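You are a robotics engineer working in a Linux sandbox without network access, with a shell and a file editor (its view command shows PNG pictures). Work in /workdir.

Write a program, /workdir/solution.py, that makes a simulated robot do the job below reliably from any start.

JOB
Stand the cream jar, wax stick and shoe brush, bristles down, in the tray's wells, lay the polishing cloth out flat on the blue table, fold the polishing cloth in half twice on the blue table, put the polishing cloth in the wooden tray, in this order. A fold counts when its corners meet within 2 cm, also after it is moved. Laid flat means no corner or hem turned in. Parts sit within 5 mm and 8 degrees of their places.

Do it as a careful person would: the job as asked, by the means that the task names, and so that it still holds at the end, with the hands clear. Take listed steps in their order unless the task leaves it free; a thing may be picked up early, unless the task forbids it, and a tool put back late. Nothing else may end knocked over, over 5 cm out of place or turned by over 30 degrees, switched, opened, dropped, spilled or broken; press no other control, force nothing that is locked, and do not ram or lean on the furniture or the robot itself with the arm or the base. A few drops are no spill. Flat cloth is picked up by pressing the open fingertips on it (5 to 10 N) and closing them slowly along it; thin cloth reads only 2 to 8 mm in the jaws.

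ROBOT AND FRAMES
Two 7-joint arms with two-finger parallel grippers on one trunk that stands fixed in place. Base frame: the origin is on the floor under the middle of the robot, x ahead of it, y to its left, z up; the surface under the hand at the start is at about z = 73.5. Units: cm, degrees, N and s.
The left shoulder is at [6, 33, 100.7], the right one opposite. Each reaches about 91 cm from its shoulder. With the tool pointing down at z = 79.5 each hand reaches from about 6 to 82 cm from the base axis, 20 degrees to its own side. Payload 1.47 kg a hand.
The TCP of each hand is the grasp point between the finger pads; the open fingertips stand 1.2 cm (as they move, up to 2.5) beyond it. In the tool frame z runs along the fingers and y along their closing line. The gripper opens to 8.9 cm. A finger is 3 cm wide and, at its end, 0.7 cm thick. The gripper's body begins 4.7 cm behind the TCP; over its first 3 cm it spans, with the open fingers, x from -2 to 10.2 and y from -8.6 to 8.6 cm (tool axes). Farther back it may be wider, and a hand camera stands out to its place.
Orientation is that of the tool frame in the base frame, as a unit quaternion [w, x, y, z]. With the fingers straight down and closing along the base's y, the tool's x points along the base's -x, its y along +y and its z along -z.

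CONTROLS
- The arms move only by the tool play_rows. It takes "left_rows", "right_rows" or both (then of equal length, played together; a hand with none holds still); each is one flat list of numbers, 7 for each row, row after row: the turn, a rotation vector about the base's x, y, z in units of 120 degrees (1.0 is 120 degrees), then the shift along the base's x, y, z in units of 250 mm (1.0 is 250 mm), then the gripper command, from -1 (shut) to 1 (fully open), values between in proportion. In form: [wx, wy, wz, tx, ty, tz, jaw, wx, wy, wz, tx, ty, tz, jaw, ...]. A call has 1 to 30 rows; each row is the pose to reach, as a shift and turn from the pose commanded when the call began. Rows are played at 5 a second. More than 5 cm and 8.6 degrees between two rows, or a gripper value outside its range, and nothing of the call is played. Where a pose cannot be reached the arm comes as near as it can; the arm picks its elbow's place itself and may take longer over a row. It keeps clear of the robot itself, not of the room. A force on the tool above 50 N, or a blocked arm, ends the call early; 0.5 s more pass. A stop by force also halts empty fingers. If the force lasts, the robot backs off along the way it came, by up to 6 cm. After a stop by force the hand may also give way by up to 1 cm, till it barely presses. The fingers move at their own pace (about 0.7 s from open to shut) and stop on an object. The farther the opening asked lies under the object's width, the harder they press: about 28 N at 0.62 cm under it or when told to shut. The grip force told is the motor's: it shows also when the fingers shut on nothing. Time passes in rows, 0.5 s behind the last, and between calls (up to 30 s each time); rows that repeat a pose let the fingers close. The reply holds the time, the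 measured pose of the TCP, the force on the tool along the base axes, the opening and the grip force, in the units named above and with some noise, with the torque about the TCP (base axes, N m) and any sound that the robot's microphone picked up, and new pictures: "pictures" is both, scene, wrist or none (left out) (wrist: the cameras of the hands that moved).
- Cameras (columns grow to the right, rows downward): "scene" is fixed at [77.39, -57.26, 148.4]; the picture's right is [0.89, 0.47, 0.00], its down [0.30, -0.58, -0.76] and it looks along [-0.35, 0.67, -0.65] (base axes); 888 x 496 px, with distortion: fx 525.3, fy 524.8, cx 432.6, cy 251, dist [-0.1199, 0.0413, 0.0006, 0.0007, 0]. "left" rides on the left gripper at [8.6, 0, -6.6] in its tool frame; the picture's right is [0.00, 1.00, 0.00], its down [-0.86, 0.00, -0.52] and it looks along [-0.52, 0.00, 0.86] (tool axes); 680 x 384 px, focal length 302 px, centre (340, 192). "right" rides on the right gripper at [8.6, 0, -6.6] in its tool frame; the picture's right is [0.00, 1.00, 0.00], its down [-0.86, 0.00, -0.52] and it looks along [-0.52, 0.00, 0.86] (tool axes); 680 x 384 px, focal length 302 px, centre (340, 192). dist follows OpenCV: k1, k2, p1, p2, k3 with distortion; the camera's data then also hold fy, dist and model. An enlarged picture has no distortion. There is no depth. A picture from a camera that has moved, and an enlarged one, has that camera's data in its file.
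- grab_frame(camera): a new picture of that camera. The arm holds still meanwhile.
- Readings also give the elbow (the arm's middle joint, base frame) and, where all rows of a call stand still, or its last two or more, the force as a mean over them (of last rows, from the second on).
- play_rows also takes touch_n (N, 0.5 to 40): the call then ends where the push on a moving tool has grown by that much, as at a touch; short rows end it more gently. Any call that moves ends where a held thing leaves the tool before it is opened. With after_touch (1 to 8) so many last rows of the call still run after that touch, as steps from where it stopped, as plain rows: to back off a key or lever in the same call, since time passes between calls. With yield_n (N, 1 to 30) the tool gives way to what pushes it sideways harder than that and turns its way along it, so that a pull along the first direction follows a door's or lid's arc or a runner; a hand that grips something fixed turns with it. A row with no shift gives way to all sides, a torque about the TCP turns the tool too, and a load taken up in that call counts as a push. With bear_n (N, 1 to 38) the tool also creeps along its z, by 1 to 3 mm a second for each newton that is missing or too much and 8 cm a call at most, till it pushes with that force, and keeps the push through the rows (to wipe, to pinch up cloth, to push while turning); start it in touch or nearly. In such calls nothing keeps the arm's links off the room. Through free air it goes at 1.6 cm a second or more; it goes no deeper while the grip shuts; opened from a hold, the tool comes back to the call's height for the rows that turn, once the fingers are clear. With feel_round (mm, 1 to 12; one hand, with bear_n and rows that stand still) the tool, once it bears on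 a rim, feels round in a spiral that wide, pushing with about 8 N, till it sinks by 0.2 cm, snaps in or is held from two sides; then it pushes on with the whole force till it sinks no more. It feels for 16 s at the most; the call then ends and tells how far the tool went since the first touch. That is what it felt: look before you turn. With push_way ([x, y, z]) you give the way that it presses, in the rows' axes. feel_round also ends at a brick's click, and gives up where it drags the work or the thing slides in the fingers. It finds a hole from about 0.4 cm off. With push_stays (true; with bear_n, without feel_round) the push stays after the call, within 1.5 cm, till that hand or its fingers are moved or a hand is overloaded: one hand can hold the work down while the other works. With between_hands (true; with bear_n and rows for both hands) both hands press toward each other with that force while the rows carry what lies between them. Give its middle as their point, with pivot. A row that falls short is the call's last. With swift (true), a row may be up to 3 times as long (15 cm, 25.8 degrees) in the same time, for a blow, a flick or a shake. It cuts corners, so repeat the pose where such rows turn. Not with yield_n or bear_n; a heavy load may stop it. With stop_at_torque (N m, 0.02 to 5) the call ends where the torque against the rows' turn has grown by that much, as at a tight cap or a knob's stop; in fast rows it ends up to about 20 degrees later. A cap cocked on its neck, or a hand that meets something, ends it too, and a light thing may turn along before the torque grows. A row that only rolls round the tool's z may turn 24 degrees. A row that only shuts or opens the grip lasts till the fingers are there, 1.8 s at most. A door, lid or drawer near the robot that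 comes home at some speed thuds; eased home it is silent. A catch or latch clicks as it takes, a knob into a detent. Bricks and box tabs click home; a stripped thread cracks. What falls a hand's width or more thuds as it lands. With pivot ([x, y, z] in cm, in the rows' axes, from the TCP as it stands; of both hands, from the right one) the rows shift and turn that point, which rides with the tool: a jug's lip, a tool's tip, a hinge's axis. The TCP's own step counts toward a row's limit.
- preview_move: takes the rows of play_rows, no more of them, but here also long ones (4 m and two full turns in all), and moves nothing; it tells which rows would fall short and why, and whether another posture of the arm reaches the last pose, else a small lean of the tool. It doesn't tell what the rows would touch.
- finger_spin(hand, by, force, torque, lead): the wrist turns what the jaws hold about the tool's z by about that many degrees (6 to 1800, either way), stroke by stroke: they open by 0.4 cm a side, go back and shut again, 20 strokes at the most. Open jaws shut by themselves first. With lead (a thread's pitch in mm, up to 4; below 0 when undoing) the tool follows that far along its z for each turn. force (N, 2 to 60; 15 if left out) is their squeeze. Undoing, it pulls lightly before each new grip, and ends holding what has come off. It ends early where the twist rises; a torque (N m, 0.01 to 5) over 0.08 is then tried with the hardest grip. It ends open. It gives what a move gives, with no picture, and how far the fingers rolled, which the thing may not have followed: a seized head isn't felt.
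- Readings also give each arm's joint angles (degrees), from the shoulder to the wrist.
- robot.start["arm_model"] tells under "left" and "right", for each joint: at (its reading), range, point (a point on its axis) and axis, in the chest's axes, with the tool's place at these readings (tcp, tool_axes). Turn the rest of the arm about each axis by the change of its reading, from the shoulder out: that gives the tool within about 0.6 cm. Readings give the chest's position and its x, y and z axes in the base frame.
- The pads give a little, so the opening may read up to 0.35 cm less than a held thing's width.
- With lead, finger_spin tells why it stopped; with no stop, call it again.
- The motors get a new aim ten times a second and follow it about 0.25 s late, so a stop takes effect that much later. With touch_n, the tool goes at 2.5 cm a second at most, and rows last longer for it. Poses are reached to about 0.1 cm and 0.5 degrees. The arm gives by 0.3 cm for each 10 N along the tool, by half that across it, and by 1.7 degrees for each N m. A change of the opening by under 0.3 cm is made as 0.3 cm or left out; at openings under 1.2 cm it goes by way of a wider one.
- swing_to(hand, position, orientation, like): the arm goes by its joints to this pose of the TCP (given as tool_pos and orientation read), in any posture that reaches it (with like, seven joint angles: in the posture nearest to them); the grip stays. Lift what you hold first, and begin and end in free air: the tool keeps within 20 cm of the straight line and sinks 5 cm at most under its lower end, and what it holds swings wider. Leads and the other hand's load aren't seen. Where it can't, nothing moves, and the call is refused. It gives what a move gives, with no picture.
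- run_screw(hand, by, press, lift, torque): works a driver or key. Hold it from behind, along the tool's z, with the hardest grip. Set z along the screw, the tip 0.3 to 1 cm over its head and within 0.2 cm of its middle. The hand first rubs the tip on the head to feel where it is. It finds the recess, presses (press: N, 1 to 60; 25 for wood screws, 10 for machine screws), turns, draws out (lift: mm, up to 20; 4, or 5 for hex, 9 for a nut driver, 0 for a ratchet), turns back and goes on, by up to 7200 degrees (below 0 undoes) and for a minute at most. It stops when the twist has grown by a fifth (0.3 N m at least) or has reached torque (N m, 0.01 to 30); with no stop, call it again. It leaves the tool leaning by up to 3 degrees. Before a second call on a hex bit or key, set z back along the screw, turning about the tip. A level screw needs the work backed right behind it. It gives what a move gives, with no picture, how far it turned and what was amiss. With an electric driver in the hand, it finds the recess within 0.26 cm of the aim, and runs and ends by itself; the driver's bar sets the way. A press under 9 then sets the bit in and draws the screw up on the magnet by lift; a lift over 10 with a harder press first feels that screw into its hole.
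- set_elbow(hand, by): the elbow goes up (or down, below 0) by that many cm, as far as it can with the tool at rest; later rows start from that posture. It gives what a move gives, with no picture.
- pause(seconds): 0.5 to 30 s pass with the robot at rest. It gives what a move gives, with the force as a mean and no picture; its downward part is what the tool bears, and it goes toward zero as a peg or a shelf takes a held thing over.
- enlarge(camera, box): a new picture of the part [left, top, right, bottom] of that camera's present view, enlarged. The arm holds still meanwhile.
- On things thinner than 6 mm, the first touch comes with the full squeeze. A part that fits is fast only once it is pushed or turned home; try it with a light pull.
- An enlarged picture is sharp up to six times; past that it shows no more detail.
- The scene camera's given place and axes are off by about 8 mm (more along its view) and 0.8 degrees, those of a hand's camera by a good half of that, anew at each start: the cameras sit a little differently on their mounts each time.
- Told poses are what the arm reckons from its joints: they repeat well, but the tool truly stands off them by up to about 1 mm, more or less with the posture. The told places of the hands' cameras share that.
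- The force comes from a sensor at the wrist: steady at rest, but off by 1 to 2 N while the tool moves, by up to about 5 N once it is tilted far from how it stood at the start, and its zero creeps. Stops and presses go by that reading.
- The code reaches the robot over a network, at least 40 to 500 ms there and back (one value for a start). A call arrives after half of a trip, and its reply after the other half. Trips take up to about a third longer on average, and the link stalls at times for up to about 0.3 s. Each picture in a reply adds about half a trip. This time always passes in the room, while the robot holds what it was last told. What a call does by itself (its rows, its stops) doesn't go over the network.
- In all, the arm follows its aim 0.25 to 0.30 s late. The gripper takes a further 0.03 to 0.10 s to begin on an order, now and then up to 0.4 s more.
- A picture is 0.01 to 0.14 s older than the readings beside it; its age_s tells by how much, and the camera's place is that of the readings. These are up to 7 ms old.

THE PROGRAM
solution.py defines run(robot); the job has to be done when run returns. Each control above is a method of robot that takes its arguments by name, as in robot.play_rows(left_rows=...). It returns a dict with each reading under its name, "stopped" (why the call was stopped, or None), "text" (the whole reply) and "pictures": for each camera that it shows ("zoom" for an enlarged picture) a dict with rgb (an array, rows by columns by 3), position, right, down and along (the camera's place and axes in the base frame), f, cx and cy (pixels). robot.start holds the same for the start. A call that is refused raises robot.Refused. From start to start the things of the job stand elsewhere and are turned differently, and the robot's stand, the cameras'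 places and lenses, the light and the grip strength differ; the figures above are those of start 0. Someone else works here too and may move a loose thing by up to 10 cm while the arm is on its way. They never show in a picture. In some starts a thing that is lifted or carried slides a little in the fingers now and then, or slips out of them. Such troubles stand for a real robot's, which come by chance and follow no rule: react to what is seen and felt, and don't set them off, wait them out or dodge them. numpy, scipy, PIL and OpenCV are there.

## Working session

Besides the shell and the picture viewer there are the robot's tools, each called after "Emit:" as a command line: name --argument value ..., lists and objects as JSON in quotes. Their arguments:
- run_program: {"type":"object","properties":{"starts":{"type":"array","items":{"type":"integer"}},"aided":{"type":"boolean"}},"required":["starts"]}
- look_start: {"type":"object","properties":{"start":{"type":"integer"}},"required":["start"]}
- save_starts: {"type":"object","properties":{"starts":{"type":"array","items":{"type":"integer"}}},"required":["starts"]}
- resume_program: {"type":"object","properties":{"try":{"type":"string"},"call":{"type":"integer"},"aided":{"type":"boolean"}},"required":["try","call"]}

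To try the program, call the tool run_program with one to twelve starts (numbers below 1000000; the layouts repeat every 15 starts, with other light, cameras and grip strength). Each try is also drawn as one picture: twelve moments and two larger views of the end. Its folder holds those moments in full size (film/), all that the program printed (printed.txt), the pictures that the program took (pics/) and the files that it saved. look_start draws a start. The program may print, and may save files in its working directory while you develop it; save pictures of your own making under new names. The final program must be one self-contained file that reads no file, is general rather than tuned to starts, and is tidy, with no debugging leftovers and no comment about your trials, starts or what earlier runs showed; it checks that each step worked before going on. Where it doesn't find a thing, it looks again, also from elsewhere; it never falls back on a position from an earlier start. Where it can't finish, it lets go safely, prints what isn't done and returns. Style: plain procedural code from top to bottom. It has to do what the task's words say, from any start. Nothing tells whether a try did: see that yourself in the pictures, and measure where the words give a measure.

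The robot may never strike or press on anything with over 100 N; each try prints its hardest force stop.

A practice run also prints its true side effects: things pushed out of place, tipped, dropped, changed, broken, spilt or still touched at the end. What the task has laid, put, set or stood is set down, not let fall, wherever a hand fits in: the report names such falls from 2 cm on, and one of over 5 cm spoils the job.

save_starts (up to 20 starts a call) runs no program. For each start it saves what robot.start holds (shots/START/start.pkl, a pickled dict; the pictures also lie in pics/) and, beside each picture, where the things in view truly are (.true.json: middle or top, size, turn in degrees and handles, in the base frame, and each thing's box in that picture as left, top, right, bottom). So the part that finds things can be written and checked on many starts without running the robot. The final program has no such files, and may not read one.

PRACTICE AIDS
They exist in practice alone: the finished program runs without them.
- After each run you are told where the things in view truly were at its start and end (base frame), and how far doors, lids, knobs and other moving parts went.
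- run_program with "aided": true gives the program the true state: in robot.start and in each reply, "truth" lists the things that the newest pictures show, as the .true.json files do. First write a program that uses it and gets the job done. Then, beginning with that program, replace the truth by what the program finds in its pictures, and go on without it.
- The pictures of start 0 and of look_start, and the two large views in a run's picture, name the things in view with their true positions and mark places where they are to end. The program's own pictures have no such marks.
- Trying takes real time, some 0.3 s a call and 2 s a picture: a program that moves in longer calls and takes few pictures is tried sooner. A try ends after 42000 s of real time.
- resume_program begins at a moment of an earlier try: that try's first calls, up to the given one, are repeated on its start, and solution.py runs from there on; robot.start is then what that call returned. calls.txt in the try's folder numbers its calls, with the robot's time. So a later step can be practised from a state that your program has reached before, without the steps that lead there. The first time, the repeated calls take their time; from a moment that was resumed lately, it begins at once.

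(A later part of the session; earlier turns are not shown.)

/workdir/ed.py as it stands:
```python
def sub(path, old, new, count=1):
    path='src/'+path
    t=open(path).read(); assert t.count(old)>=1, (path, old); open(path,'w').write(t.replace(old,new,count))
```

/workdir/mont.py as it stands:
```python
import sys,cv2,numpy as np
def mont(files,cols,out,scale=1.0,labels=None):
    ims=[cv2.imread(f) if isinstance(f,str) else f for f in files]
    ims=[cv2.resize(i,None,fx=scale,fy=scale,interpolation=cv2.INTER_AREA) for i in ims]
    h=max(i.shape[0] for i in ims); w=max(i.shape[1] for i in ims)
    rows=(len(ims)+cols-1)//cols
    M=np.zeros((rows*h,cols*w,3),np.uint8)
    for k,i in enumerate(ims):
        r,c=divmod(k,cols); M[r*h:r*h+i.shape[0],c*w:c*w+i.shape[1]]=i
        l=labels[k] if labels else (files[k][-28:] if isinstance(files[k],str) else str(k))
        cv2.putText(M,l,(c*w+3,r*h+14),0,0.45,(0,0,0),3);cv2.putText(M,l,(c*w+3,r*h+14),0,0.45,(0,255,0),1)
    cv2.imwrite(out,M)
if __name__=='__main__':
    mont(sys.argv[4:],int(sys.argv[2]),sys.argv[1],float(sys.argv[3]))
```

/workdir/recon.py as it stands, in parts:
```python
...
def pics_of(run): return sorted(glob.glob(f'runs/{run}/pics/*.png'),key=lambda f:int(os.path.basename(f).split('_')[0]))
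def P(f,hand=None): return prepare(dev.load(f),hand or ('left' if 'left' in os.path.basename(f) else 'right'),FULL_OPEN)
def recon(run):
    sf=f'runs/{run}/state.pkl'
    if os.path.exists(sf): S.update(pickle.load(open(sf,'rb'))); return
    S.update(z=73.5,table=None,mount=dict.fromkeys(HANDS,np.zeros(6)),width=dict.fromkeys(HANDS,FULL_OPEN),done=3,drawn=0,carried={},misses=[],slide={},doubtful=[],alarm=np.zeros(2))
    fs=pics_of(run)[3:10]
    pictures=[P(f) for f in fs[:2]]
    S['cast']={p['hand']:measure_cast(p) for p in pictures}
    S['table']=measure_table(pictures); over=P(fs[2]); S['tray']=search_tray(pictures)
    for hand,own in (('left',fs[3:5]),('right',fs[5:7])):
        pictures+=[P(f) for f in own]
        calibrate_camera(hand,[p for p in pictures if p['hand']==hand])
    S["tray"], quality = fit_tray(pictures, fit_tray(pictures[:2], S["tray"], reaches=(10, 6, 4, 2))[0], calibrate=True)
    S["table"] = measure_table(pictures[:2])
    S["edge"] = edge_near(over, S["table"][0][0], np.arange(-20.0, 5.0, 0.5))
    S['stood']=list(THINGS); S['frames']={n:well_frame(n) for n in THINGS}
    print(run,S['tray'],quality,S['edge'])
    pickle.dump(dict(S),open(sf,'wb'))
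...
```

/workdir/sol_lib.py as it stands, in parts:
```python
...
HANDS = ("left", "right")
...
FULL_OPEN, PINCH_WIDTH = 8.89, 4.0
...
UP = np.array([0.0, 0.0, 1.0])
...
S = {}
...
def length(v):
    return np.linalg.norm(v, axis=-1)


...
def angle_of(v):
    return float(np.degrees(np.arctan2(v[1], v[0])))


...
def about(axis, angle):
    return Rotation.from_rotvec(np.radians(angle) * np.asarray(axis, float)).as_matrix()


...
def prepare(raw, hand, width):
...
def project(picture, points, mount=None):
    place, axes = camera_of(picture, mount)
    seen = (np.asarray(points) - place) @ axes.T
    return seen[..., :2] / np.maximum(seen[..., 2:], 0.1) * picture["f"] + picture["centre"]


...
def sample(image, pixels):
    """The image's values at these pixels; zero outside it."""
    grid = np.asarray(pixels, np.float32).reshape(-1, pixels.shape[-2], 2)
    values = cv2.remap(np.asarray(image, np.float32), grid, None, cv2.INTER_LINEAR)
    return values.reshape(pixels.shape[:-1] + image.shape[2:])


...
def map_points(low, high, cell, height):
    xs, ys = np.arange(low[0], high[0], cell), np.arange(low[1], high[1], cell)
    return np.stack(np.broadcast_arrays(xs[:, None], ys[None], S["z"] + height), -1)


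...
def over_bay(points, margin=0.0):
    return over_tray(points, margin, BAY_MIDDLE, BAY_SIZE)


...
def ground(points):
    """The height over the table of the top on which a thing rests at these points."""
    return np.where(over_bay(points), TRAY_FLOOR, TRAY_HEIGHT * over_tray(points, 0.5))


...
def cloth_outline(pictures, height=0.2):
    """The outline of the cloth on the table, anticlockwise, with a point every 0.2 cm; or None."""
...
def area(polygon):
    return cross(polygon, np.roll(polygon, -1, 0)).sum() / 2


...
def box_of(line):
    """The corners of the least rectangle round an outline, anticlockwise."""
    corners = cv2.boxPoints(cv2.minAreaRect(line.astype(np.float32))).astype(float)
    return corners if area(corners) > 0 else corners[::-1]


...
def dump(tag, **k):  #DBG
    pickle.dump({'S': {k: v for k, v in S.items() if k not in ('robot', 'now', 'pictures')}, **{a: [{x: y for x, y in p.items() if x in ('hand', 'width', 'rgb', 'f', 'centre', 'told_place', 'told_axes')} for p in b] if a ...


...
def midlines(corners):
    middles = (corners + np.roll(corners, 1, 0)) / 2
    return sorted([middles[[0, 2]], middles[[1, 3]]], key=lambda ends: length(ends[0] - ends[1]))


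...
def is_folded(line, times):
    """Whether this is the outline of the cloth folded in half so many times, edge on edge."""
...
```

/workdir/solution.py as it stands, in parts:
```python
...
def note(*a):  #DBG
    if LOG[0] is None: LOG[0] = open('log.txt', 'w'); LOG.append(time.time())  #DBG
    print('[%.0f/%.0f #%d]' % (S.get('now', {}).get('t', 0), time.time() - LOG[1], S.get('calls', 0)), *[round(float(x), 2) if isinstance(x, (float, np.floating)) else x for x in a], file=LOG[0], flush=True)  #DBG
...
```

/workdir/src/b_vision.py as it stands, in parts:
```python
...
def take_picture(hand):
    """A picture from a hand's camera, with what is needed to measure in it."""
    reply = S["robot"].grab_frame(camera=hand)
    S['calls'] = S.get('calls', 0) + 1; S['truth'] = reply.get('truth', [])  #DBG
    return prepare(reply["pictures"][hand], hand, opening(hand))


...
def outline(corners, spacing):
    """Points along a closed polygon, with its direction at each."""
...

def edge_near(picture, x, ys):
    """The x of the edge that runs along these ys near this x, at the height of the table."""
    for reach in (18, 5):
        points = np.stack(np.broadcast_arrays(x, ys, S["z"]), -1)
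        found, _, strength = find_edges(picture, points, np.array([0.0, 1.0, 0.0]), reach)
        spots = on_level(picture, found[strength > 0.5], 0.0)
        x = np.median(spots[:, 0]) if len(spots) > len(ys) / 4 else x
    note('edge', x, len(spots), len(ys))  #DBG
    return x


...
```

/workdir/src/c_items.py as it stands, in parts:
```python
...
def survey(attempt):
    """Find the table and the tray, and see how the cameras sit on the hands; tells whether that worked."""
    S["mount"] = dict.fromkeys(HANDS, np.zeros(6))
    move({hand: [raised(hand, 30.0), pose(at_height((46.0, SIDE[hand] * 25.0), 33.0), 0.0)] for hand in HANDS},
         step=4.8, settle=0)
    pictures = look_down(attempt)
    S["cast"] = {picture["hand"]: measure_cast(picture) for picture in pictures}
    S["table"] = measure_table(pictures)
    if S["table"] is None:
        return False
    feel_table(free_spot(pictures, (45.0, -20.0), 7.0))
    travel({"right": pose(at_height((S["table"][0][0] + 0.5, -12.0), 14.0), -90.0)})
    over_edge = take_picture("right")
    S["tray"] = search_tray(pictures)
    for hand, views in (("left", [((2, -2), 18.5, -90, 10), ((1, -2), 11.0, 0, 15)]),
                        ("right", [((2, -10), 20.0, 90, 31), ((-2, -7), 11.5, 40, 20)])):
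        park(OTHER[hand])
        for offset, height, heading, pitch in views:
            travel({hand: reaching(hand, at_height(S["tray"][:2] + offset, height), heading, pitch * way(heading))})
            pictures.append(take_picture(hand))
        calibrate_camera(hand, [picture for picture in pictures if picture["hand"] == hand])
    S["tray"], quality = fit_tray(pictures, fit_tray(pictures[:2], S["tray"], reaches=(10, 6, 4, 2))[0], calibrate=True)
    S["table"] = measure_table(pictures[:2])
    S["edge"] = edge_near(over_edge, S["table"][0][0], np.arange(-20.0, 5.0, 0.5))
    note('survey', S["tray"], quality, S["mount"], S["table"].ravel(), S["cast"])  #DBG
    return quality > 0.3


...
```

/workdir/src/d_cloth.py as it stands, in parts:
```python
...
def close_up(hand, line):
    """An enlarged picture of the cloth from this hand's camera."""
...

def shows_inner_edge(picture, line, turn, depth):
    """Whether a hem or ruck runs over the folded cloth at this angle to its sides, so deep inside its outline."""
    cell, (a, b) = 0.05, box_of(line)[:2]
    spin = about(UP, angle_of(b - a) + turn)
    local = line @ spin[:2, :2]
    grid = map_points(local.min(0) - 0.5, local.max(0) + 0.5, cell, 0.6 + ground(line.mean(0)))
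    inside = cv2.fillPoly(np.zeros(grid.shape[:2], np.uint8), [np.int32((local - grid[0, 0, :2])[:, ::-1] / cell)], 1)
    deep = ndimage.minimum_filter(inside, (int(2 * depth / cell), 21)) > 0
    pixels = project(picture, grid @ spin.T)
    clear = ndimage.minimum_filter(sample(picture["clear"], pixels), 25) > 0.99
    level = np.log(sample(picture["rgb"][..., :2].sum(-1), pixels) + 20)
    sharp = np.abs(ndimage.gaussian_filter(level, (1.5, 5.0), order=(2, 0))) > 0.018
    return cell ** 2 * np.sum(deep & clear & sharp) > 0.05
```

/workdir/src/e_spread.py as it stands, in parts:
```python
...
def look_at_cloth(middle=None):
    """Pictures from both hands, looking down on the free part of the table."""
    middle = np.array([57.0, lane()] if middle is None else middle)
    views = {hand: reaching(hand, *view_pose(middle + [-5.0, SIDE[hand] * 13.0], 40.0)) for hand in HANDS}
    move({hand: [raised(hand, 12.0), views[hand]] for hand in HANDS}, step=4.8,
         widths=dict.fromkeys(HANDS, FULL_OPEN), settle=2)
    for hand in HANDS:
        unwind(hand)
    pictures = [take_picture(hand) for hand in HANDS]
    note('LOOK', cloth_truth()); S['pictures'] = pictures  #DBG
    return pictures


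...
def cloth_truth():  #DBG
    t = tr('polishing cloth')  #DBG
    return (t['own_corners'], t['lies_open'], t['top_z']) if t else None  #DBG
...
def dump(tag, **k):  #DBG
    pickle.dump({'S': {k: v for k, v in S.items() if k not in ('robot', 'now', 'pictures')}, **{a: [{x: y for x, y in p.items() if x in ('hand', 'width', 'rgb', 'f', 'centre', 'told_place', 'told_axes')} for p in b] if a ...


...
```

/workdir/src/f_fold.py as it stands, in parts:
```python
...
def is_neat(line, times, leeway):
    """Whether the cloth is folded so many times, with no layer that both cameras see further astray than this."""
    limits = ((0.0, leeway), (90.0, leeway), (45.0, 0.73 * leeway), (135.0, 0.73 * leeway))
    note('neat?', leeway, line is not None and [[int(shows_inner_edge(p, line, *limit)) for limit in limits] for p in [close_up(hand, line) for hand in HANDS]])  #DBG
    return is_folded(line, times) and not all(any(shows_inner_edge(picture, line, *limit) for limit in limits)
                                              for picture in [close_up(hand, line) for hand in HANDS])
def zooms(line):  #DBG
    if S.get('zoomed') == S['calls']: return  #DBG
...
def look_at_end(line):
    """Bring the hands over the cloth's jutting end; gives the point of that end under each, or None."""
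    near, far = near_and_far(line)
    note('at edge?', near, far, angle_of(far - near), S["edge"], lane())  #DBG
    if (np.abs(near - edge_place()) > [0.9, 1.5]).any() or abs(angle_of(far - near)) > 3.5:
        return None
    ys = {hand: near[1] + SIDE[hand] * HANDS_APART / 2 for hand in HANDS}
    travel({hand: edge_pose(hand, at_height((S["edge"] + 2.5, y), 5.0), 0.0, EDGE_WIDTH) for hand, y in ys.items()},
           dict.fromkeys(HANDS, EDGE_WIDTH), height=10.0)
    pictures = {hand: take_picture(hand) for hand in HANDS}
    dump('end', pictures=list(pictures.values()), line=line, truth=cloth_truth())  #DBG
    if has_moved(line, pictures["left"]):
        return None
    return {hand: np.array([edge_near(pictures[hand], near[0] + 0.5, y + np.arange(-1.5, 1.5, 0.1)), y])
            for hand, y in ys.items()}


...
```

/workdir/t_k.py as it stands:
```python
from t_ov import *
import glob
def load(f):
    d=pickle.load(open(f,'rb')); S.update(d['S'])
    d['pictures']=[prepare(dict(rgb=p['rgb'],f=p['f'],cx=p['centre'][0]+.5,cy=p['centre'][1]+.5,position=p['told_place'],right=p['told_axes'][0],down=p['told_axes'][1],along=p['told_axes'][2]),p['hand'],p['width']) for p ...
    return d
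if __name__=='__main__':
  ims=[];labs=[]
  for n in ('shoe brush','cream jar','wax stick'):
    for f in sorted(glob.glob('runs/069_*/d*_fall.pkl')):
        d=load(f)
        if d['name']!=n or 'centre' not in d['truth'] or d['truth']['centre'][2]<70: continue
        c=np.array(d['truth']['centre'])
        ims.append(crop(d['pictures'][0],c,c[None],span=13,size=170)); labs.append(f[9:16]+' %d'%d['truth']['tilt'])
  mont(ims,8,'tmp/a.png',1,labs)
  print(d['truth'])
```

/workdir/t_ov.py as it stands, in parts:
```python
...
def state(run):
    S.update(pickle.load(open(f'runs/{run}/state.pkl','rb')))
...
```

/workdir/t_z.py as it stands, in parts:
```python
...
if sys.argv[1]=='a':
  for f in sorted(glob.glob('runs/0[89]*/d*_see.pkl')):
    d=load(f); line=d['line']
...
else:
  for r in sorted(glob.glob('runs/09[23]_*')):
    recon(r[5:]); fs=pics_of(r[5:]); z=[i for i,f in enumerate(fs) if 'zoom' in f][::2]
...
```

View /workdir/tmp/a.png

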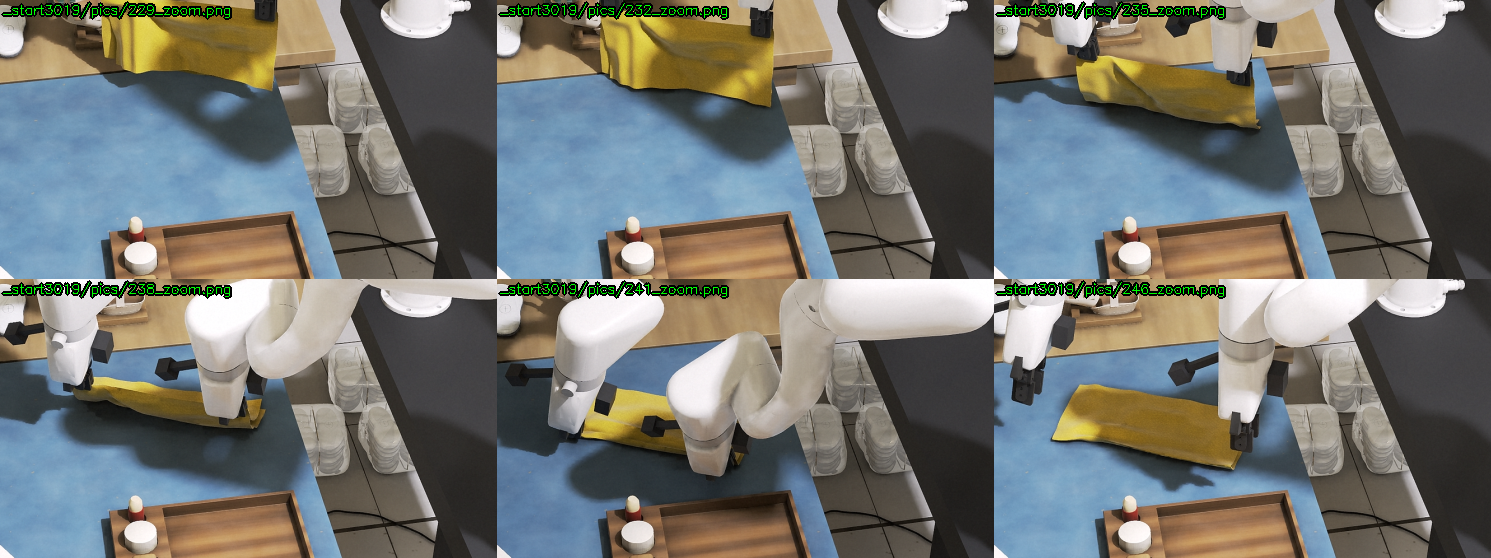

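```bash
cd /workdir && cat > t_z4.py <<'E'
from recon import *
import sys
def ridge(picture,line):
    cell,(a,b)=0.1,box_of(line)[:2]; best=[]
    for turn in range(0,180,15):
        spin=about(UP,angle_of(b-a)+turn); local=line@spin[:2,:2]
        grid=map_points(local.min(0)-0.5,local.max(0)+0.5,cell,0.6+ground(line.mean(0)))
        inside=cv2.fillPoly(np.zeros(grid.shape[:2],np.uint8),[np.int32((local-grid[0,0,:2])[:,::-1]/cell)],1)
        pixels=project(picture,grid@spin.T)
        ok=ndimage.minimum_filter(inside*(sample(picture['clear'],pixels)>0.99),(33,9))>0
        level=ndimage.gaussian_filter(np.log(sample(picture["rgb"][..., :2].sum(-1), pixels) + 20),2)
        dark=(np.minimum(np.roll(level,12,0),np.roll(level,-12,0))-level)*ok
        dark=ndimage.maximum_filter1d(dark,5,axis=0)
        best.append([ndimage.minimum_filter1d(dark,n,axis=1).max() for n in (30,50,80)])
    return np.max(best,0)
out=[]
def small(p): return cv2.resize(p['rgb'][:,:,::-1],None,fx=0.4,fy=0.4,interpolation=cv2.INTER_AREA)
def add(f,line,zs,gap):
    short,long=(length(a-b) for a,b in midlines(box_of(line)))
    t=1 if is_folded(line,1) else 2 if is_folded(line,2) else 0
    if t: out.append(dict(f=f,t=t+int(over_bay(line.mean(0))),gap=gap,r=np.array([ridge(z,line) for z in zs]),im=small(zs[1])))
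L.dists=lambda:0
if sys.argv[1]!='b':
  for f in sorted(glob.glob('runs/0[89]*/d*_see.pkl'))[int(sys.argv[1])::2]:
    d=pickle.load(open(f,'rb')); S.update(d['S']); line=d['line']
    if line is None or d['truth'] is None or len(d.get('zooms',[]))<2: continue
    c=np.array(d['truth'][0]); D=cdist(c,c)+99*np.eye(4)
    add(f[5:-8],line,[prepare(z,h,FULL_OPEN) for z,h in zip(d['zooms'],HANDS)],D.min(1).max() if area(line)>300 else cdist(c,c).max())
else:
  for r in sorted(glob.glob('runs/09[23]_*')):
    recon(r[5:]); fs=pics_of(r[5:]); z=[i for i,f in enumerate(fs) if 'zoom' in f][::2]
    for k in z:
        ps=[P(f) for f in fs[k-3:k-1]]; line=cloth_outline(ps)
        if line is None: continue
        if over_bay(line.mean(0)): line=cloth_outline(ps,1.0)
        add(fs[k][5:-9].replace('/pics',''),line,[P(fs[k],'left'),P(fs[k+2],'right')],-1)
pickle.dump(out,open('tmp/ridge_%s.pkl'%sys.argv[1],'wb'))
E
(python3 t_z4.py 0 & python3 t_z4.py 1; wait; python3 t_z4.py b); cat > t_z5.py <<'E'
import pickle,numpy as np
from mont import mont
np.set_printoptions(precision=2,suppress=True,linewidth=200)
M=sum((pickle.load(open('tmp/ridge_%s.pkl'%k,'rb')) for k in '01b'),[])
ims=[];ls=[]
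for t in (1,2,3):
    A=sorted([m for m in M if m['t']==t],key=lambda m:-m['r'][:,1].max()); print(t,len(A),np.percentile([m['r'][:,1].max() for m in A],[50,80,90,95,98]))
    for m in A[:15]: print('  %-22s gap %.2f'%(m['f'],m['gap']),m['r'].ravel())
    for m in A[:10]: ims.append(m['im']); ls.append(m['f'].replace('start','')+' %.1f'%m['gap'])
    print([(i,m['f'],m['r'].ravel()) for i,m in enumerate(A) if '3019' in m['f']])
mont(ims,5,'tmp/a.png',1,ls)
E
python3 t_z5.py
```

```text
1 231 [0.05 0.07 0.08 0.09 0.1 ]
  093_start114/212       gap -1.00 [0.47 0.29 0.14 0.39 0.16 0.11]
  086_start72/d1395      gap 1.63 [0.14 0.11 0.08 0.15 0.13 0.09]
  093_start3019/234      gap -1.00 [0.09 0.08 0.08 0.13 0.12 0.06]
  080_start31/d742       gap 0.75 [0.12 0.09 0.01 0.12 0.11 0.02]
  090_start101/d169      gap 0.55 [0.11 0.09 0.01 0.12 0.1  0.01]
  082_start45/d722       gap 1.20 [0.11 0.09 0.01 0.12 0.09 0.02]
  082_start55/d731       gap 1.66 [0.11 0.09 0.   0.11 0.09 0.  ]
  092_start104/288       gap -1.00 [0.09 0.08 0.01 0.1  0.09 0.02]
  090_start101/d167      gap 0.55 [0.1  0.09 0.02 0.12 0.09 0.01]
  086_start65/d183       gap 2.26 [0.1  0.05 0.01 0.25 0.09 0.01]
  087_start83/d371       gap 0.55 [0.11 0.09 0.01 0.1  0.07 0.01]
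  090_start97/d177       gap 0.61 [0.1  0.08 0.01 0.11 0.09 0.01]
  090_start94/d221       gap 0.51 [0.11 0.08 0.01 0.11 0.09 0.01]
  090_start97/d179       gap 0.61 [0.1  0.08 0.02 0.11 0.09 0.01]
  092_start106/365       gap -1.00 [0.12 0.09 0.   0.11 0.08 0.  ]
[(2, '093_start3019/234', array([0.09, 0.08, 0.08, 0.13, 0.12, 0.06], dtype=float32))]
2 318 [0.02 0.03 0.04 0.07 0.34]
  080_start42/d771       gap 16.65 [0.48 0.23 0.06 0.87 0.77 0.18]
  080_start42/d849       gap 16.55 [0.5  0.48 0.39 0.56 0.53 0.41]
  080_start42/d822       gap 16.41 [0.46 0.46 0.37 0.55 0.52 0.39]
  080_start42/d862       gap 16.49 [0.47 0.47 0.34 0.56 0.51 0.36]
  080_start42/d889       gap 16.48 [0.47 0.46 0.37 0.54 0.5  0.39]
  080_start42/d809       gap 16.48 [0.35 0.35 0.31 0.45 0.43 0.34]
  080_start42/d782       gap 16.61 [0.3  0.3  0.22 0.37 0.36 0.22]
  080_start37/d453       gap 2.63 [0.32 0.3  0.14 0.35 0.16 0.01]
  093_start3019/277      gap -1.00 [0.29 0.26 0.11 0.3  0.26 0.12]
  082_start66/d279       gap 0.88 [0.25 0.23 0.11 0.25 0.21 0.1 ]
  080_start44/d469       gap 2.12 [0.13 0.13 0.05 0.11 0.09 0.  ]
  086_start68/d620       gap 2.20 [0.13 0.1  0.06 0.09 0.09 0.  ]
  086_start68/d618       gap 2.20 [0.13 0.1  0.05 0.09 0.08 0.  ]
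  087_start83/d277       gap 1.64 [0.13 0.08 0.02 0.1  0.07 0.  ]
  082_start66/d290       gap 1.60 [0.12 0.07 0.04 0.11 0.05 0.  ]
[(8, '093_start3019/277', array([0.29, 0.26, 0.11, 0.3 , 0.26, 0.12], dtype=float32))]
3 91 [0.01 0.01 0.02 0.03 0.03]
  082_start51/d967       gap 6.48 [0.47 0.31 0.12 0.45 0.14 0.07]
  093_start3019/358      gap -1.00 [ 0.04  0.04  0.02  0.02  0.   -0.  ]
  082_start47/d382       gap 1.68 [0.05 0.02 0.01 0.06 0.03 0.01]
  082_start57/d315       gap 1.61 [ 0.09  0.03 -0.    0.07  0.02 -0.  ]
  082_start55/d816       gap 1.05 [ 0.04  0.02 -0.    0.04  0.03 -0.  ]
  080_start43/d589       gap 1.72 [0.05 0.03 0.02 0.07 0.03 0.02]
  080_start35/d1207      gap 1.17 [0.04 0.03 0.01 0.05 0.02 0.01]
  087_start79/d409       gap 1.99 [0.07 0.01 0.   0.08 0.03 0.  ]
  082_start48/d305       gap 2.80 [ 0.08  0.03 -0.    0.28  0.01 -0.  ]
  082_start66/d327       gap 3.00 [0.05 0.02 0.01 0.05 0.02 0.01]
  092_start110/315       gap -1.00 [0.03 0.02 0.   0.1  0.02 0.  ]
  090_start99/d278       gap 0.68 [0.02 0.01 0.   0.03 0.02 0.  ]
  090_start93/d275       gap 0.58 [0.03 0.02 0.   0.03 0.01 0.  ]
  086_start74/d306       gap 1.69 [0.03 0.01 0.   0.03 0.02 0.  ]
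  093_start116/394       gap -1.00 [0.03 0.01 0.   0.03 0.02 0.  ]
[(1, '093_start3019/358', array([ 0.04,  0.04,  0.02,  0.02,  0.  , -0.  ], dtype=float32))]
```

View /workdir/tmp/a.png

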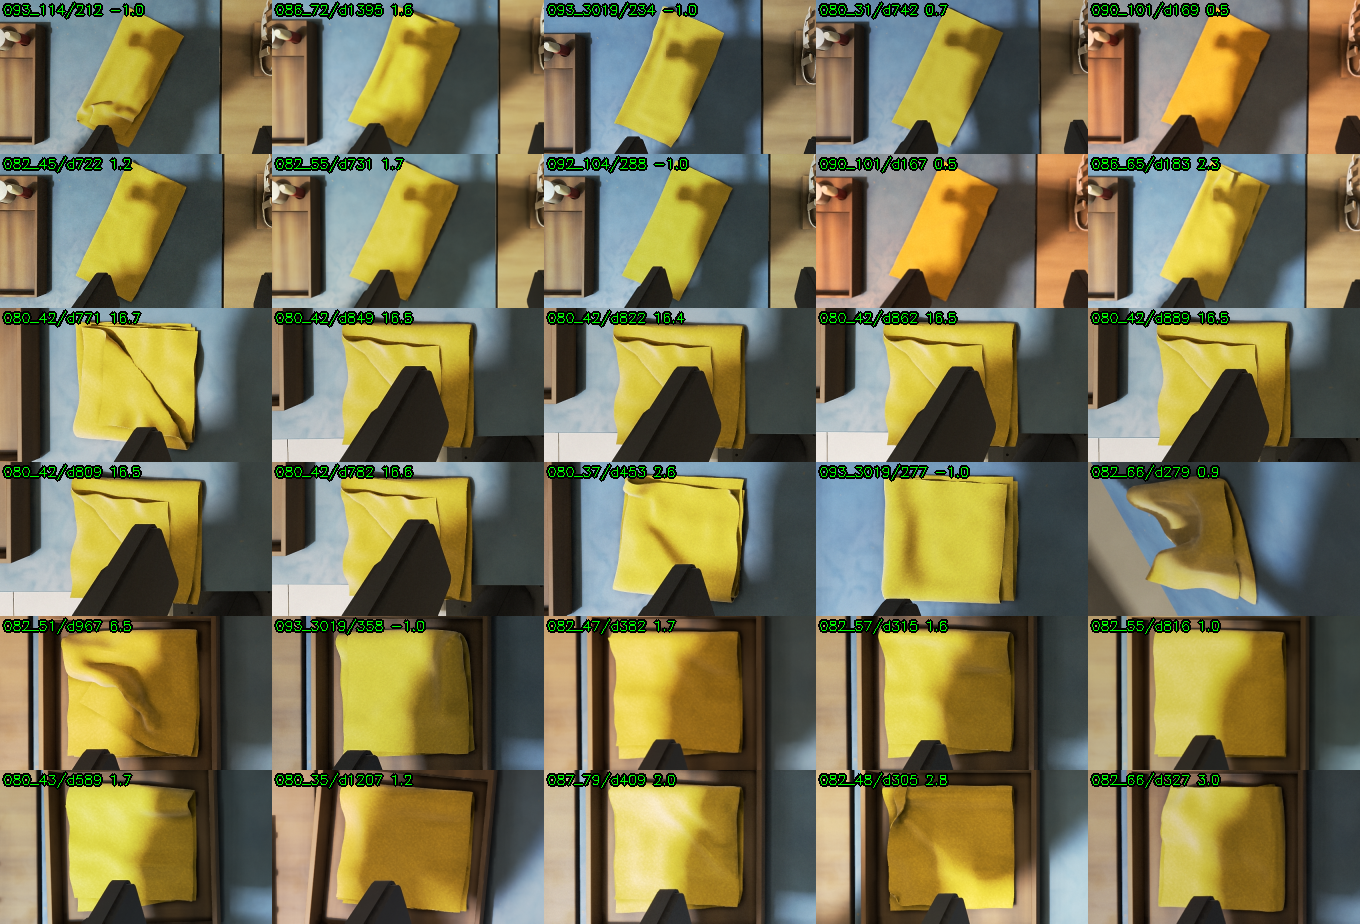

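```bash
cd /workdir && python3 - <<'E'
import pickle,numpy as np
np.set_printoptions(precision=3,suppress=True,linewidth=200)
M=sum((pickle.load(open('tmp/ridge_%s.pkl'%k,'rb')) for k in '01b'),[])
A=sorted(M,key=lambda m:-m['r'][:,2].min())
for m in A[:36]: print('  %d %-22s gap %.2f'%(m['t'],m['f'],m['gap']),m['r'].ravel())
E
cat > chk_lays.py <<'E'
import sys,glob,os,json,cv2,numpy as np
from mont import mont
r='runs/'+sys.argv[1]; ims=[];ls=[]
for f in sorted(glob.glob(r+'/pics/*left.json'),key=lambda f:int(os.path.basename(f).split('_')[0])):
    d=json.load(open(f)); p=d['position']; n=int(os.path.basename(f).split('_')[0])
    if d['along'][2]<-0.99 and p[2]>105 and int(sys.argv[2])<=n<=int(sys.argv[3]):
        ims.append(cv2.imread(f[:-4]+'png')[:345,270:615]); ls.append(str(n))
mont(ims,7,sys.argv[4],0.62,ls)
E
python3 chk_lays.py 093_start7023 121 730 tmp/a.png; python3 chk_lays.py 093_start5021 115 562 tmp/b.png
```

```text
  2 080_start42/d849       gap 16.55 [0.495 0.482 0.386 0.556 0.533 0.405]
  2 080_start42/d822       gap 16.41 [0.462 0.457 0.375 0.55  0.522 0.385]
  2 080_start42/d889       gap 16.48 [0.467 0.461 0.368 0.539 0.505 0.388]
  2 080_start42/d862       gap 16.49 [0.474 0.473 0.342 0.559 0.514 0.361]
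  2 080_start42/d809       gap 16.48 [0.35  0.35  0.307 0.451 0.434 0.339]
  2 080_start42/d782       gap 16.61 [0.298 0.298 0.218 0.374 0.363 0.223]
  2 093_start3019/277      gap -1.00 [0.287 0.258 0.112 0.303 0.258 0.118]
  1 093_start114/212       gap -1.00 [0.466 0.294 0.137 0.389 0.157 0.109]
  2 082_start66/d279       gap 0.88 [0.253 0.227 0.114 0.247 0.21  0.097]
  1 086_start72/d1395      gap 1.63 [0.139 0.11  0.081 0.152 0.13  0.088]
  3 082_start51/d967       gap 6.48 [0.474 0.313 0.117 0.447 0.136 0.071]
  1 093_start3019/234      gap -1.00 [0.093 0.079 0.078 0.129 0.116 0.061]
  2 080_start42/d771       gap 16.65 [0.479 0.226 0.06  0.868 0.771 0.179]
  1 080_start34/d154       gap 0.46 [0.115 0.069 0.055 0.118 0.085 0.054]
  1 087_start83/d239       gap 1.75 [0.08  0.062 0.052 0.082 0.068 0.057]
  1 087_start83/d241       gap 1.75 [0.08  0.062 0.05  0.081 0.067 0.056]
  1 090_start95/d148       gap 1.36 [0.083 0.067 0.059 0.058 0.048 0.045]
  1 090_start95/d161       gap 1.45 [0.097 0.064 0.055 0.048 0.043 0.043]
  1 093_start116/288       gap -1.00 [0.084 0.064 0.041 0.098 0.068 0.043]
  1 087_start83/d251       gap 1.80 [0.096 0.088 0.074 0.051 0.051 0.038]
  1 080_start43/d255       gap 0.59 [0.058 0.044 0.041 0.055 0.041 0.037]
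  1 080_start43/d238       gap 0.66 [0.047 0.04  0.038 0.047 0.039 0.037]
  1 086_start72/d1405      gap 1.43 [0.086 0.061 0.056 0.047 0.035 0.027]
  1 086_start65/d193       gap 2.28 [0.266 0.083 0.061 0.32  0.071 0.026]
  2 080_start43/d492       gap 2.01 [0.099 0.037 0.025 0.086 0.029 0.026]
  1 086_start70/d202       gap 0.37 [0.09  0.065 0.023 0.086 0.062 0.024]
  1 086_start73/d339       gap 1.14 [0.082 0.063 0.033 0.098 0.055 0.022]
  3 080_start43/d589       gap 1.72 [0.049 0.028 0.022 0.067 0.029 0.022]
  1 080_start44/d436       gap 0.64 [0.095 0.07  0.025 0.098 0.077 0.021]
  2 086_start72/d1432      gap 1.85 [0.093 0.061 0.023 0.084 0.058 0.021]
  1 082_start66/d187       gap 1.64 [0.079 0.042 0.021 0.076 0.038 0.022]
  2 087_start79/d369       gap 1.93 [0.078 0.069 0.059 0.07  0.06  0.021]
  1 080_start44/d243       gap 0.75 [0.128 0.08  0.031 0.115 0.088 0.021]
  2 086_start72/d1429      gap 1.85 [0.092 0.061 0.023 0.084 0.058 0.021]
  1 082_start46/d187       gap 0.62 [0.117 0.084 0.021 0.105 0.078 0.021]
  1 082_start66/d197       gap 1.90 [0.096 0.036 0.021 0.032 0.027 0.021]
```

View /workdir/tmp/a.png

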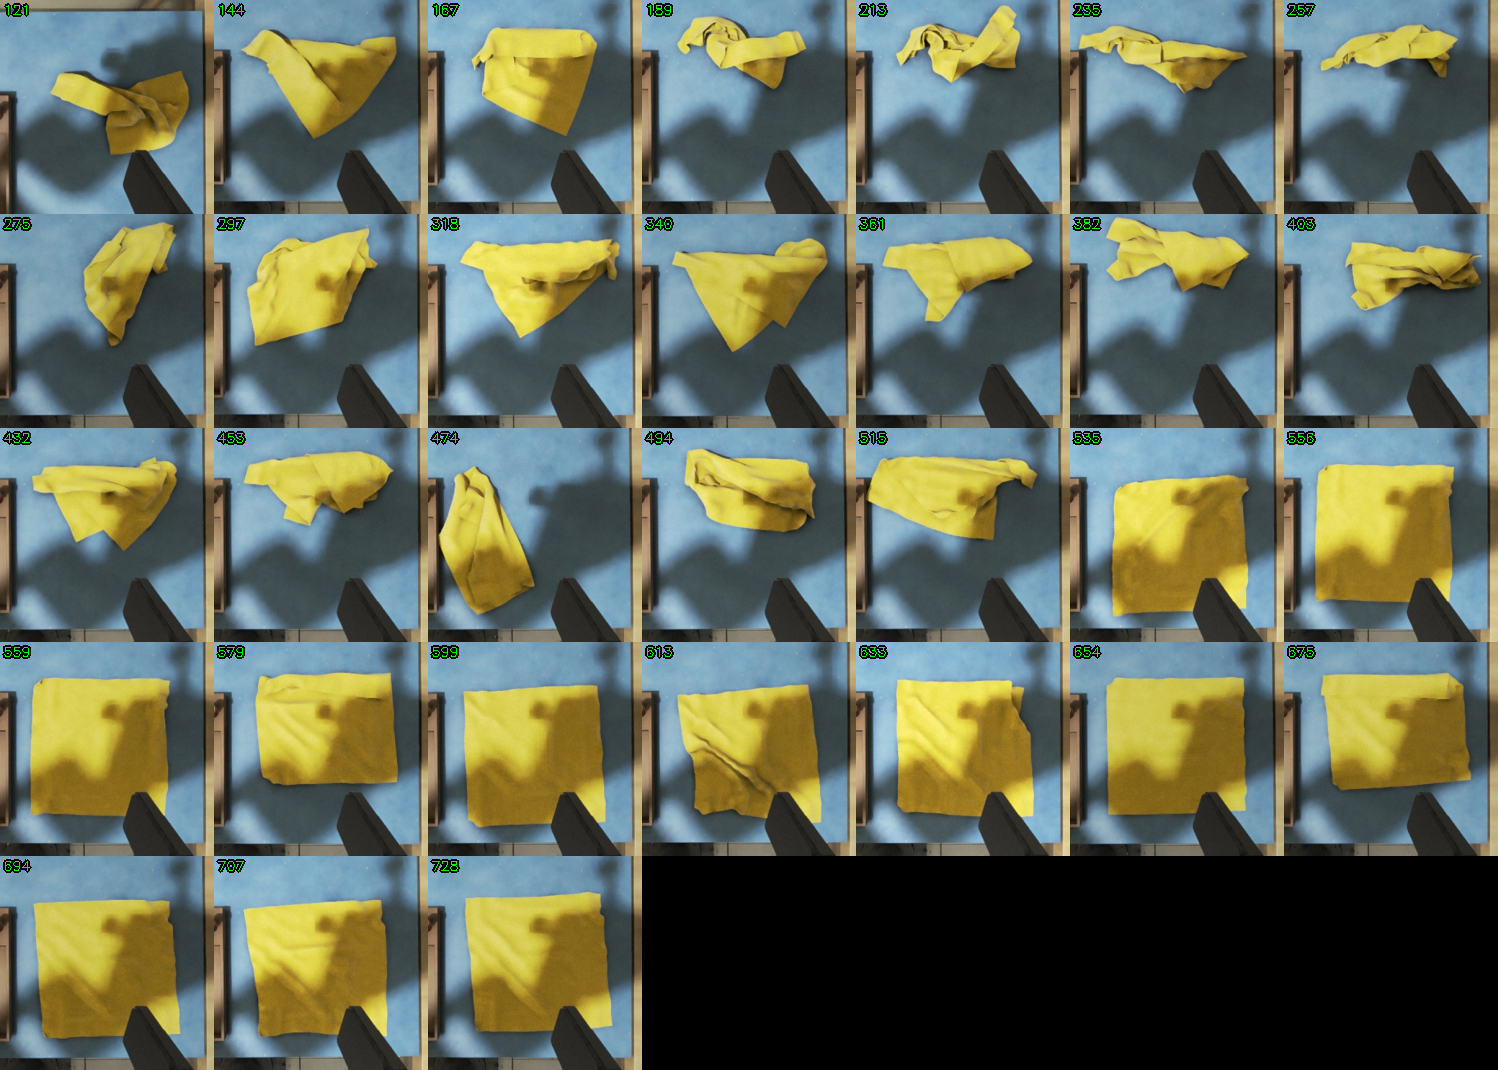

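View /workdir/tmp/b.png

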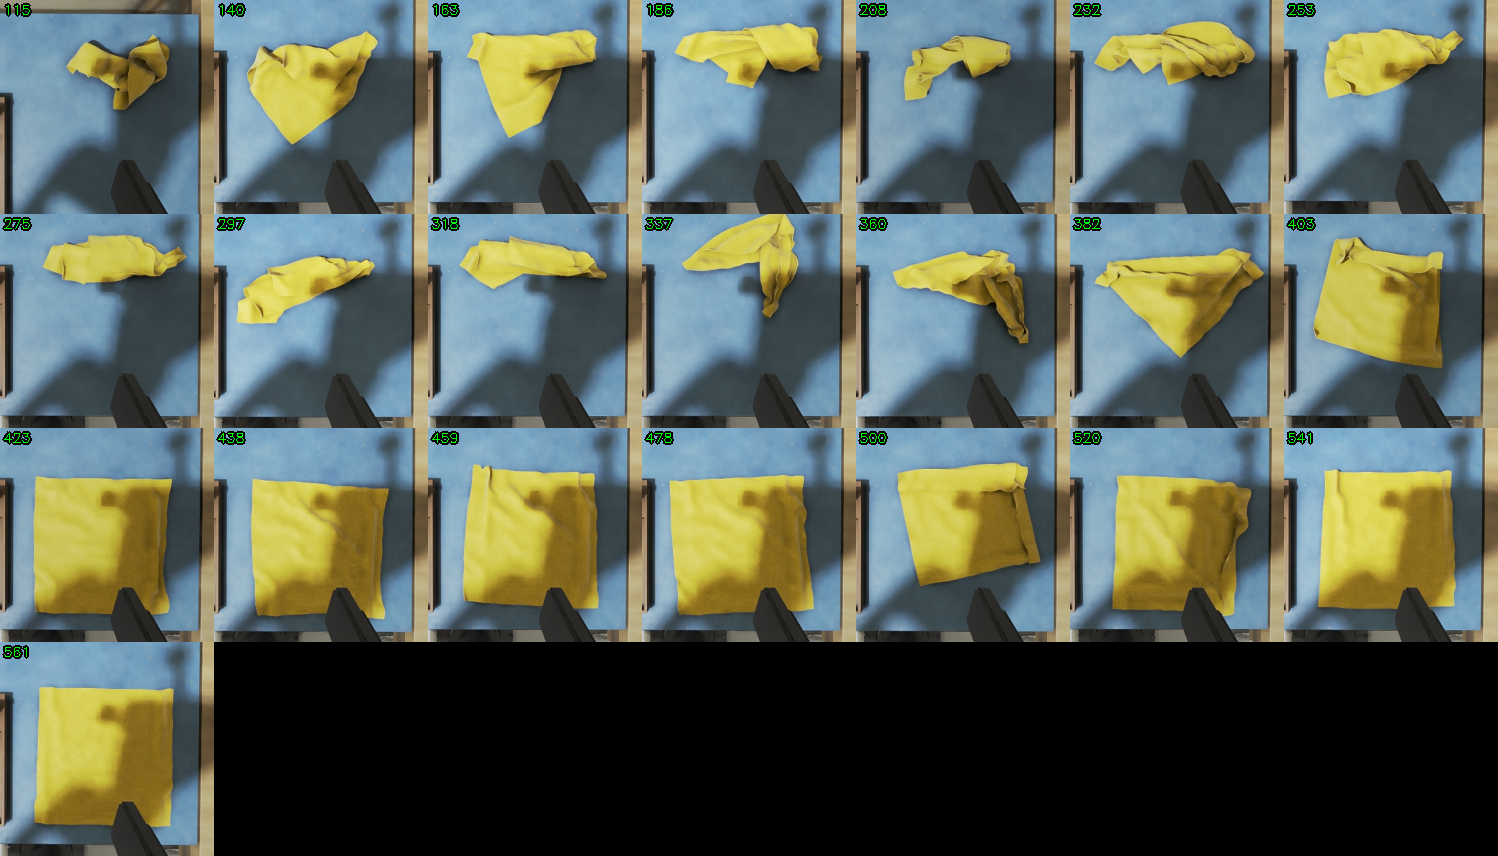

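```bash
cd /workdir && cat ed.py; grep -n "def edge_near" -A12 src/b_vision.py; grep -n "def is_neat" -A9 src/f_fold.py; python3 - <<'E'
from ed import sub
sub('src/b_vision.py','''def edge_near(picture, x, ys):
    """The x of the edge that runs along these ys near this x, at the height of the table."""
    for reach in (18, 5):
        points = np.stack(np.broadcast_arrays(x, ys, S["z"]), -1)
''','''def edge_near(picture, x, ys, reaches):
    """The x of the edge that runs along these ys near this x, at the height of the table; or None."""
    edge = None
    for reach in reaches:
        points = np.stack(np.broadcast_arrays(edge or x, ys, S["z"]), -1)
''')
sub('src/b_vision.py','''        x = np.median(spots[:, 0]) if len(spots) > len(ys) / 4 else x
    note('edge', x, len(spots), len(ys))  #DBG
    return x
''','''        edge = np.median(spots[:, 0]) if len(spots) > len(ys) / 4 else edge
    note('edge', edge, len(spots), len(ys))  #DBG
    return edge
''')
sub('src/c_items.py','''np.arange(-20.0, 5.0, 0.5))''','''np.arange(-20.0, 5.0, 0.5), reaches=(60, 18, 5))''')
sub('src/c_items.py','''    return quality > 0.3
''','''    return quality > 0.3 and S["edge"] is not None
''')
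sub('src/f_fold.py','''    return {hand: np.array([edge_near(pictures[hand], near[0] + 0.5, y + np.arange(-1.5, 1.5, 0.1)), y])
''','''    rough, across = near[0] + 0.5, np.arange(-1.5, 1.5, 0.1)
    return {hand: np.array([edge_near(pictures[hand], rough, y + across, reaches=(18, 5)) or rough, y])
''')
sub('src/d_cloth.py','''def shows_inner_edge(picture, line, turn, depth):
    """Whether a hem or ruck runs over the folded cloth at this angle to its sides, so deep inside its outline."""
    cell, (a, b) = 0.05, box_of(line)[:2]
''','''def top_view(picture, line, turn, cell):
    """Maps of the folded cloth, at this angle to its sides: how bright it is, where it lies and where it is in view."""
    a, b = box_of(line)[:2]
''')
sub('src/d_cloth.py','''    deep = ndimage.minimum_filter(inside, (int(2 * depth / cell), 21)) > 0
    pixels = project(picture, grid @ spin.T)
    clear = ndimage.minimum_filter(sample(picture["clear"], pixels), 25) > 0.99
    level = np.log(sample(picture["rgb"][..., :2].sum(-1), pixels) + 20)
    sharp = np.abs(ndimage.gaussian_filter(level, (1.5, 5.0), order=(2, 0))) > 0.018
    return cell ** 2 * np.sum(deep & clear & sharp) > 0.05
''','''    pixels = project(picture, grid @ spin.T)
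    level = np.log(sample(picture["rgb"][..., :2].sum(-1), pixels) + 20)
    return level, inside > 0, sample(picture["clear"], pixels) > 0.99


def shows_inner_edge(picture, line, turn, depth):
    """Whether a hem or ruck runs over the folded cloth at this angle to its sides, so deep inside its outline."""
    cell = 0.05
    level, inside, clear = top_view(picture, line, turn, cell)
    deep = ndimage.minimum_filter(inside, (int(2 * depth / cell), 21)) & ndimage.minimum_filter(clear, 25)
    sharp = np.abs(ndimage.gaussian_filter(level, (1.5, 5.0), order=(2, 0))) > 0.018
    return cell ** 2 * np.sum(deep & sharp) > 0.05


def shows_ridge(picture, line, turn, shade):
    """Whether a long band of this much shade runs over the folded cloth, as where a hidden layer is rucked up."""
    level, inside, clear = top_view(picture, line, turn, 0.1)
    level = ndimage.gaussian_filter(level, 2.0)
    darker = np.minimum(np.roll(level, 12, 0), np.roll(level, -12, 0)) - level
    band = (darker > shade) & ndimage.minimum_filter(inside & clear, (33, 9))
    return ndimage.minimum_filter(ndimage.maximum_filter(band, (5, 1)), (1, 80)).any()


def shows_stray_layer(picture, line, leeway):
    """Whether this picture of the folded cloth shows signs of a layer that is further astray than this."""
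    limits = ((0.0, leeway), (90.0, leeway), (45.0, 0.73 * leeway), (135.0, 0.73 * leeway))
    return (any(shows_inner_edge(picture, line, *limit) for limit in limits)
            or any(shows_ridge(picture, line, turn, 0.028 * leeway) for turn in range(0, 180, 15)))
''')
sub('src/e_spread.py','''    pictures = [take_picture(hand) for hand in HANDS]
    note('LOOK', cloth_truth()); S['pictures'] = pictures  #DBG
    return pictures
''','''    S['pictures'] = [take_picture(hand) for hand in HANDS]; note('LOOK', cloth_truth()); return S['pictures']  #DBG
    return [take_picture(hand) for hand in HANDS]
''')
import re
t=open('src/f_fold.py').read()
a=t.index('    limits = ((0.0, leeway)'); b=t.index('for picture in [close_up(hand, line) for hand in HANDS])\n',t.index('    return is_folded(line, times) and not all'))+len('for picture in [close_up(hand, line) for hand in HANDS])\n')
t=t[:a]+'''    note('neat?', leeway, line is not None and [shows_stray_layer(close_up(hand, line), line, leeway) for hand in HANDS])  #DBG
    return is_folded(line, times) and not all(shows_stray_layer(picture, line, leeway)
                                              for picture in [close_up(hand, line) for hand in HANDS])
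'''+t[b:]
open('src/f_fold.py','w').write(t)
E
python3 build.py final; diff old/solution092.py solution.py
cat > t_y.py <<'E'
from recon import *
res=[]
for r in sorted(glob.glob('runs/08[0267]_*')+glob.glob('runs/09[023]_*')):
    if not os.path.exists(r+'/state.pkl') or not os.path.exists(r+'/pics'): continue
    recon(r[5:]); fs=pics_of(r[5:])
    if len(fs)<8: continue
    p=P(fs[5])
    if abs(p['told_place'][1]+20.6)>1: continue
    res.append([edge_near(p,x,np.arange(-20.0,5.0,0.5),(60,18,5)) or -1 for x in (33,34,35,36,37)])
res=np.array(res); print(len(res),res.min(0),res.max(0),(np.abs(res-34)>0.3).sum(0))
E
python3 t_y.py
```

```text
def sub(path, old, new, count=1):
    path='src/'+path
    t=open(path).read(); assert t.count(old)>=1, (path, old); open(path,'w').write(t.replace(old,new,count))
244:def edge_near(picture, x, ys):
245-    """The x of the edge that runs along these ys near this x, at the height of the table."""
246-    for reach in (18, 5):
247-        points = np.stack(np.broadcast_arrays(x, ys, S["z"]), -1)
248-        found, _, strength = find_edges(picture, points, np.array([0.0, 1.0, 0.0]), reach)
249-        spots = on_level(picture, found[strength > 0.5], 0.0)
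250-        x = np.median(spots[:, 0]) if len(spots) > len(ys) / 4 else x
251-    note('edge', x, len(spots), len(ys))  #DBG
252-    return x
253-
254-
255-# ---------------------------------------------------------------- finding the three things
256-# A thing's frame is (middle of its foot, its axes).
43:def is_neat(line, times, leeway):
44-    """Whether the cloth is folded so many times, with no layer that both cameras see further astray than this."""
45-    limits = ((0.0, leeway), (90.0, leeway), (45.0, 0.73 * leeway), (135.0, 0.73 * leeway))
46-    note('neat?', leeway, line is not None and [[int(shows_inner_edge(p, line, *limit)) for limit in limits] for p in [close_up(hand, line) for hand in HANDS]])  #DBG
47-    return is_folded(line, times) and not all(any(shows_inner_edge(picture, line, *limit) for limit in limits)
48-                                              for picture in [close_up(hand, line) for hand in HANDS])
49-def zooms(line):  #DBG
50-    if S.get('zoomed') == S['calls']: return  #DBG
51-    Z = []  #DBG
52-    for p in S['pictures']:  #DBGTraceback (most recent call last):
  File "<stdin>", line 2, in <module>
  File "/workdir/ed.py", line 3, in sub
    t=open(path).read(); assert t.count(old)>=1, (path, old); open(path,'w').write(t.replace(old,new,count))
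      ~~~~^^^^^^
FileNotFoundError: [Errno 2] No such file or directory: 'src/src/b_vision.py'
Traceback (most recent call last):
  File "/workdir/t_y.py", line 9, in <module>
    res.append([edge_near(p,x,np.arange(-20.0,5.0,0.5),(60,18,5)) or -1 for x in (33,34,35,36,37)])
                ~~~~~~~~~^^^^^^^^^^^^^^^^^^^^^^^^^^^^^^^^^^^^^^^^
TypeError: edge_near() takes 3 positional arguments but 4 were given
```

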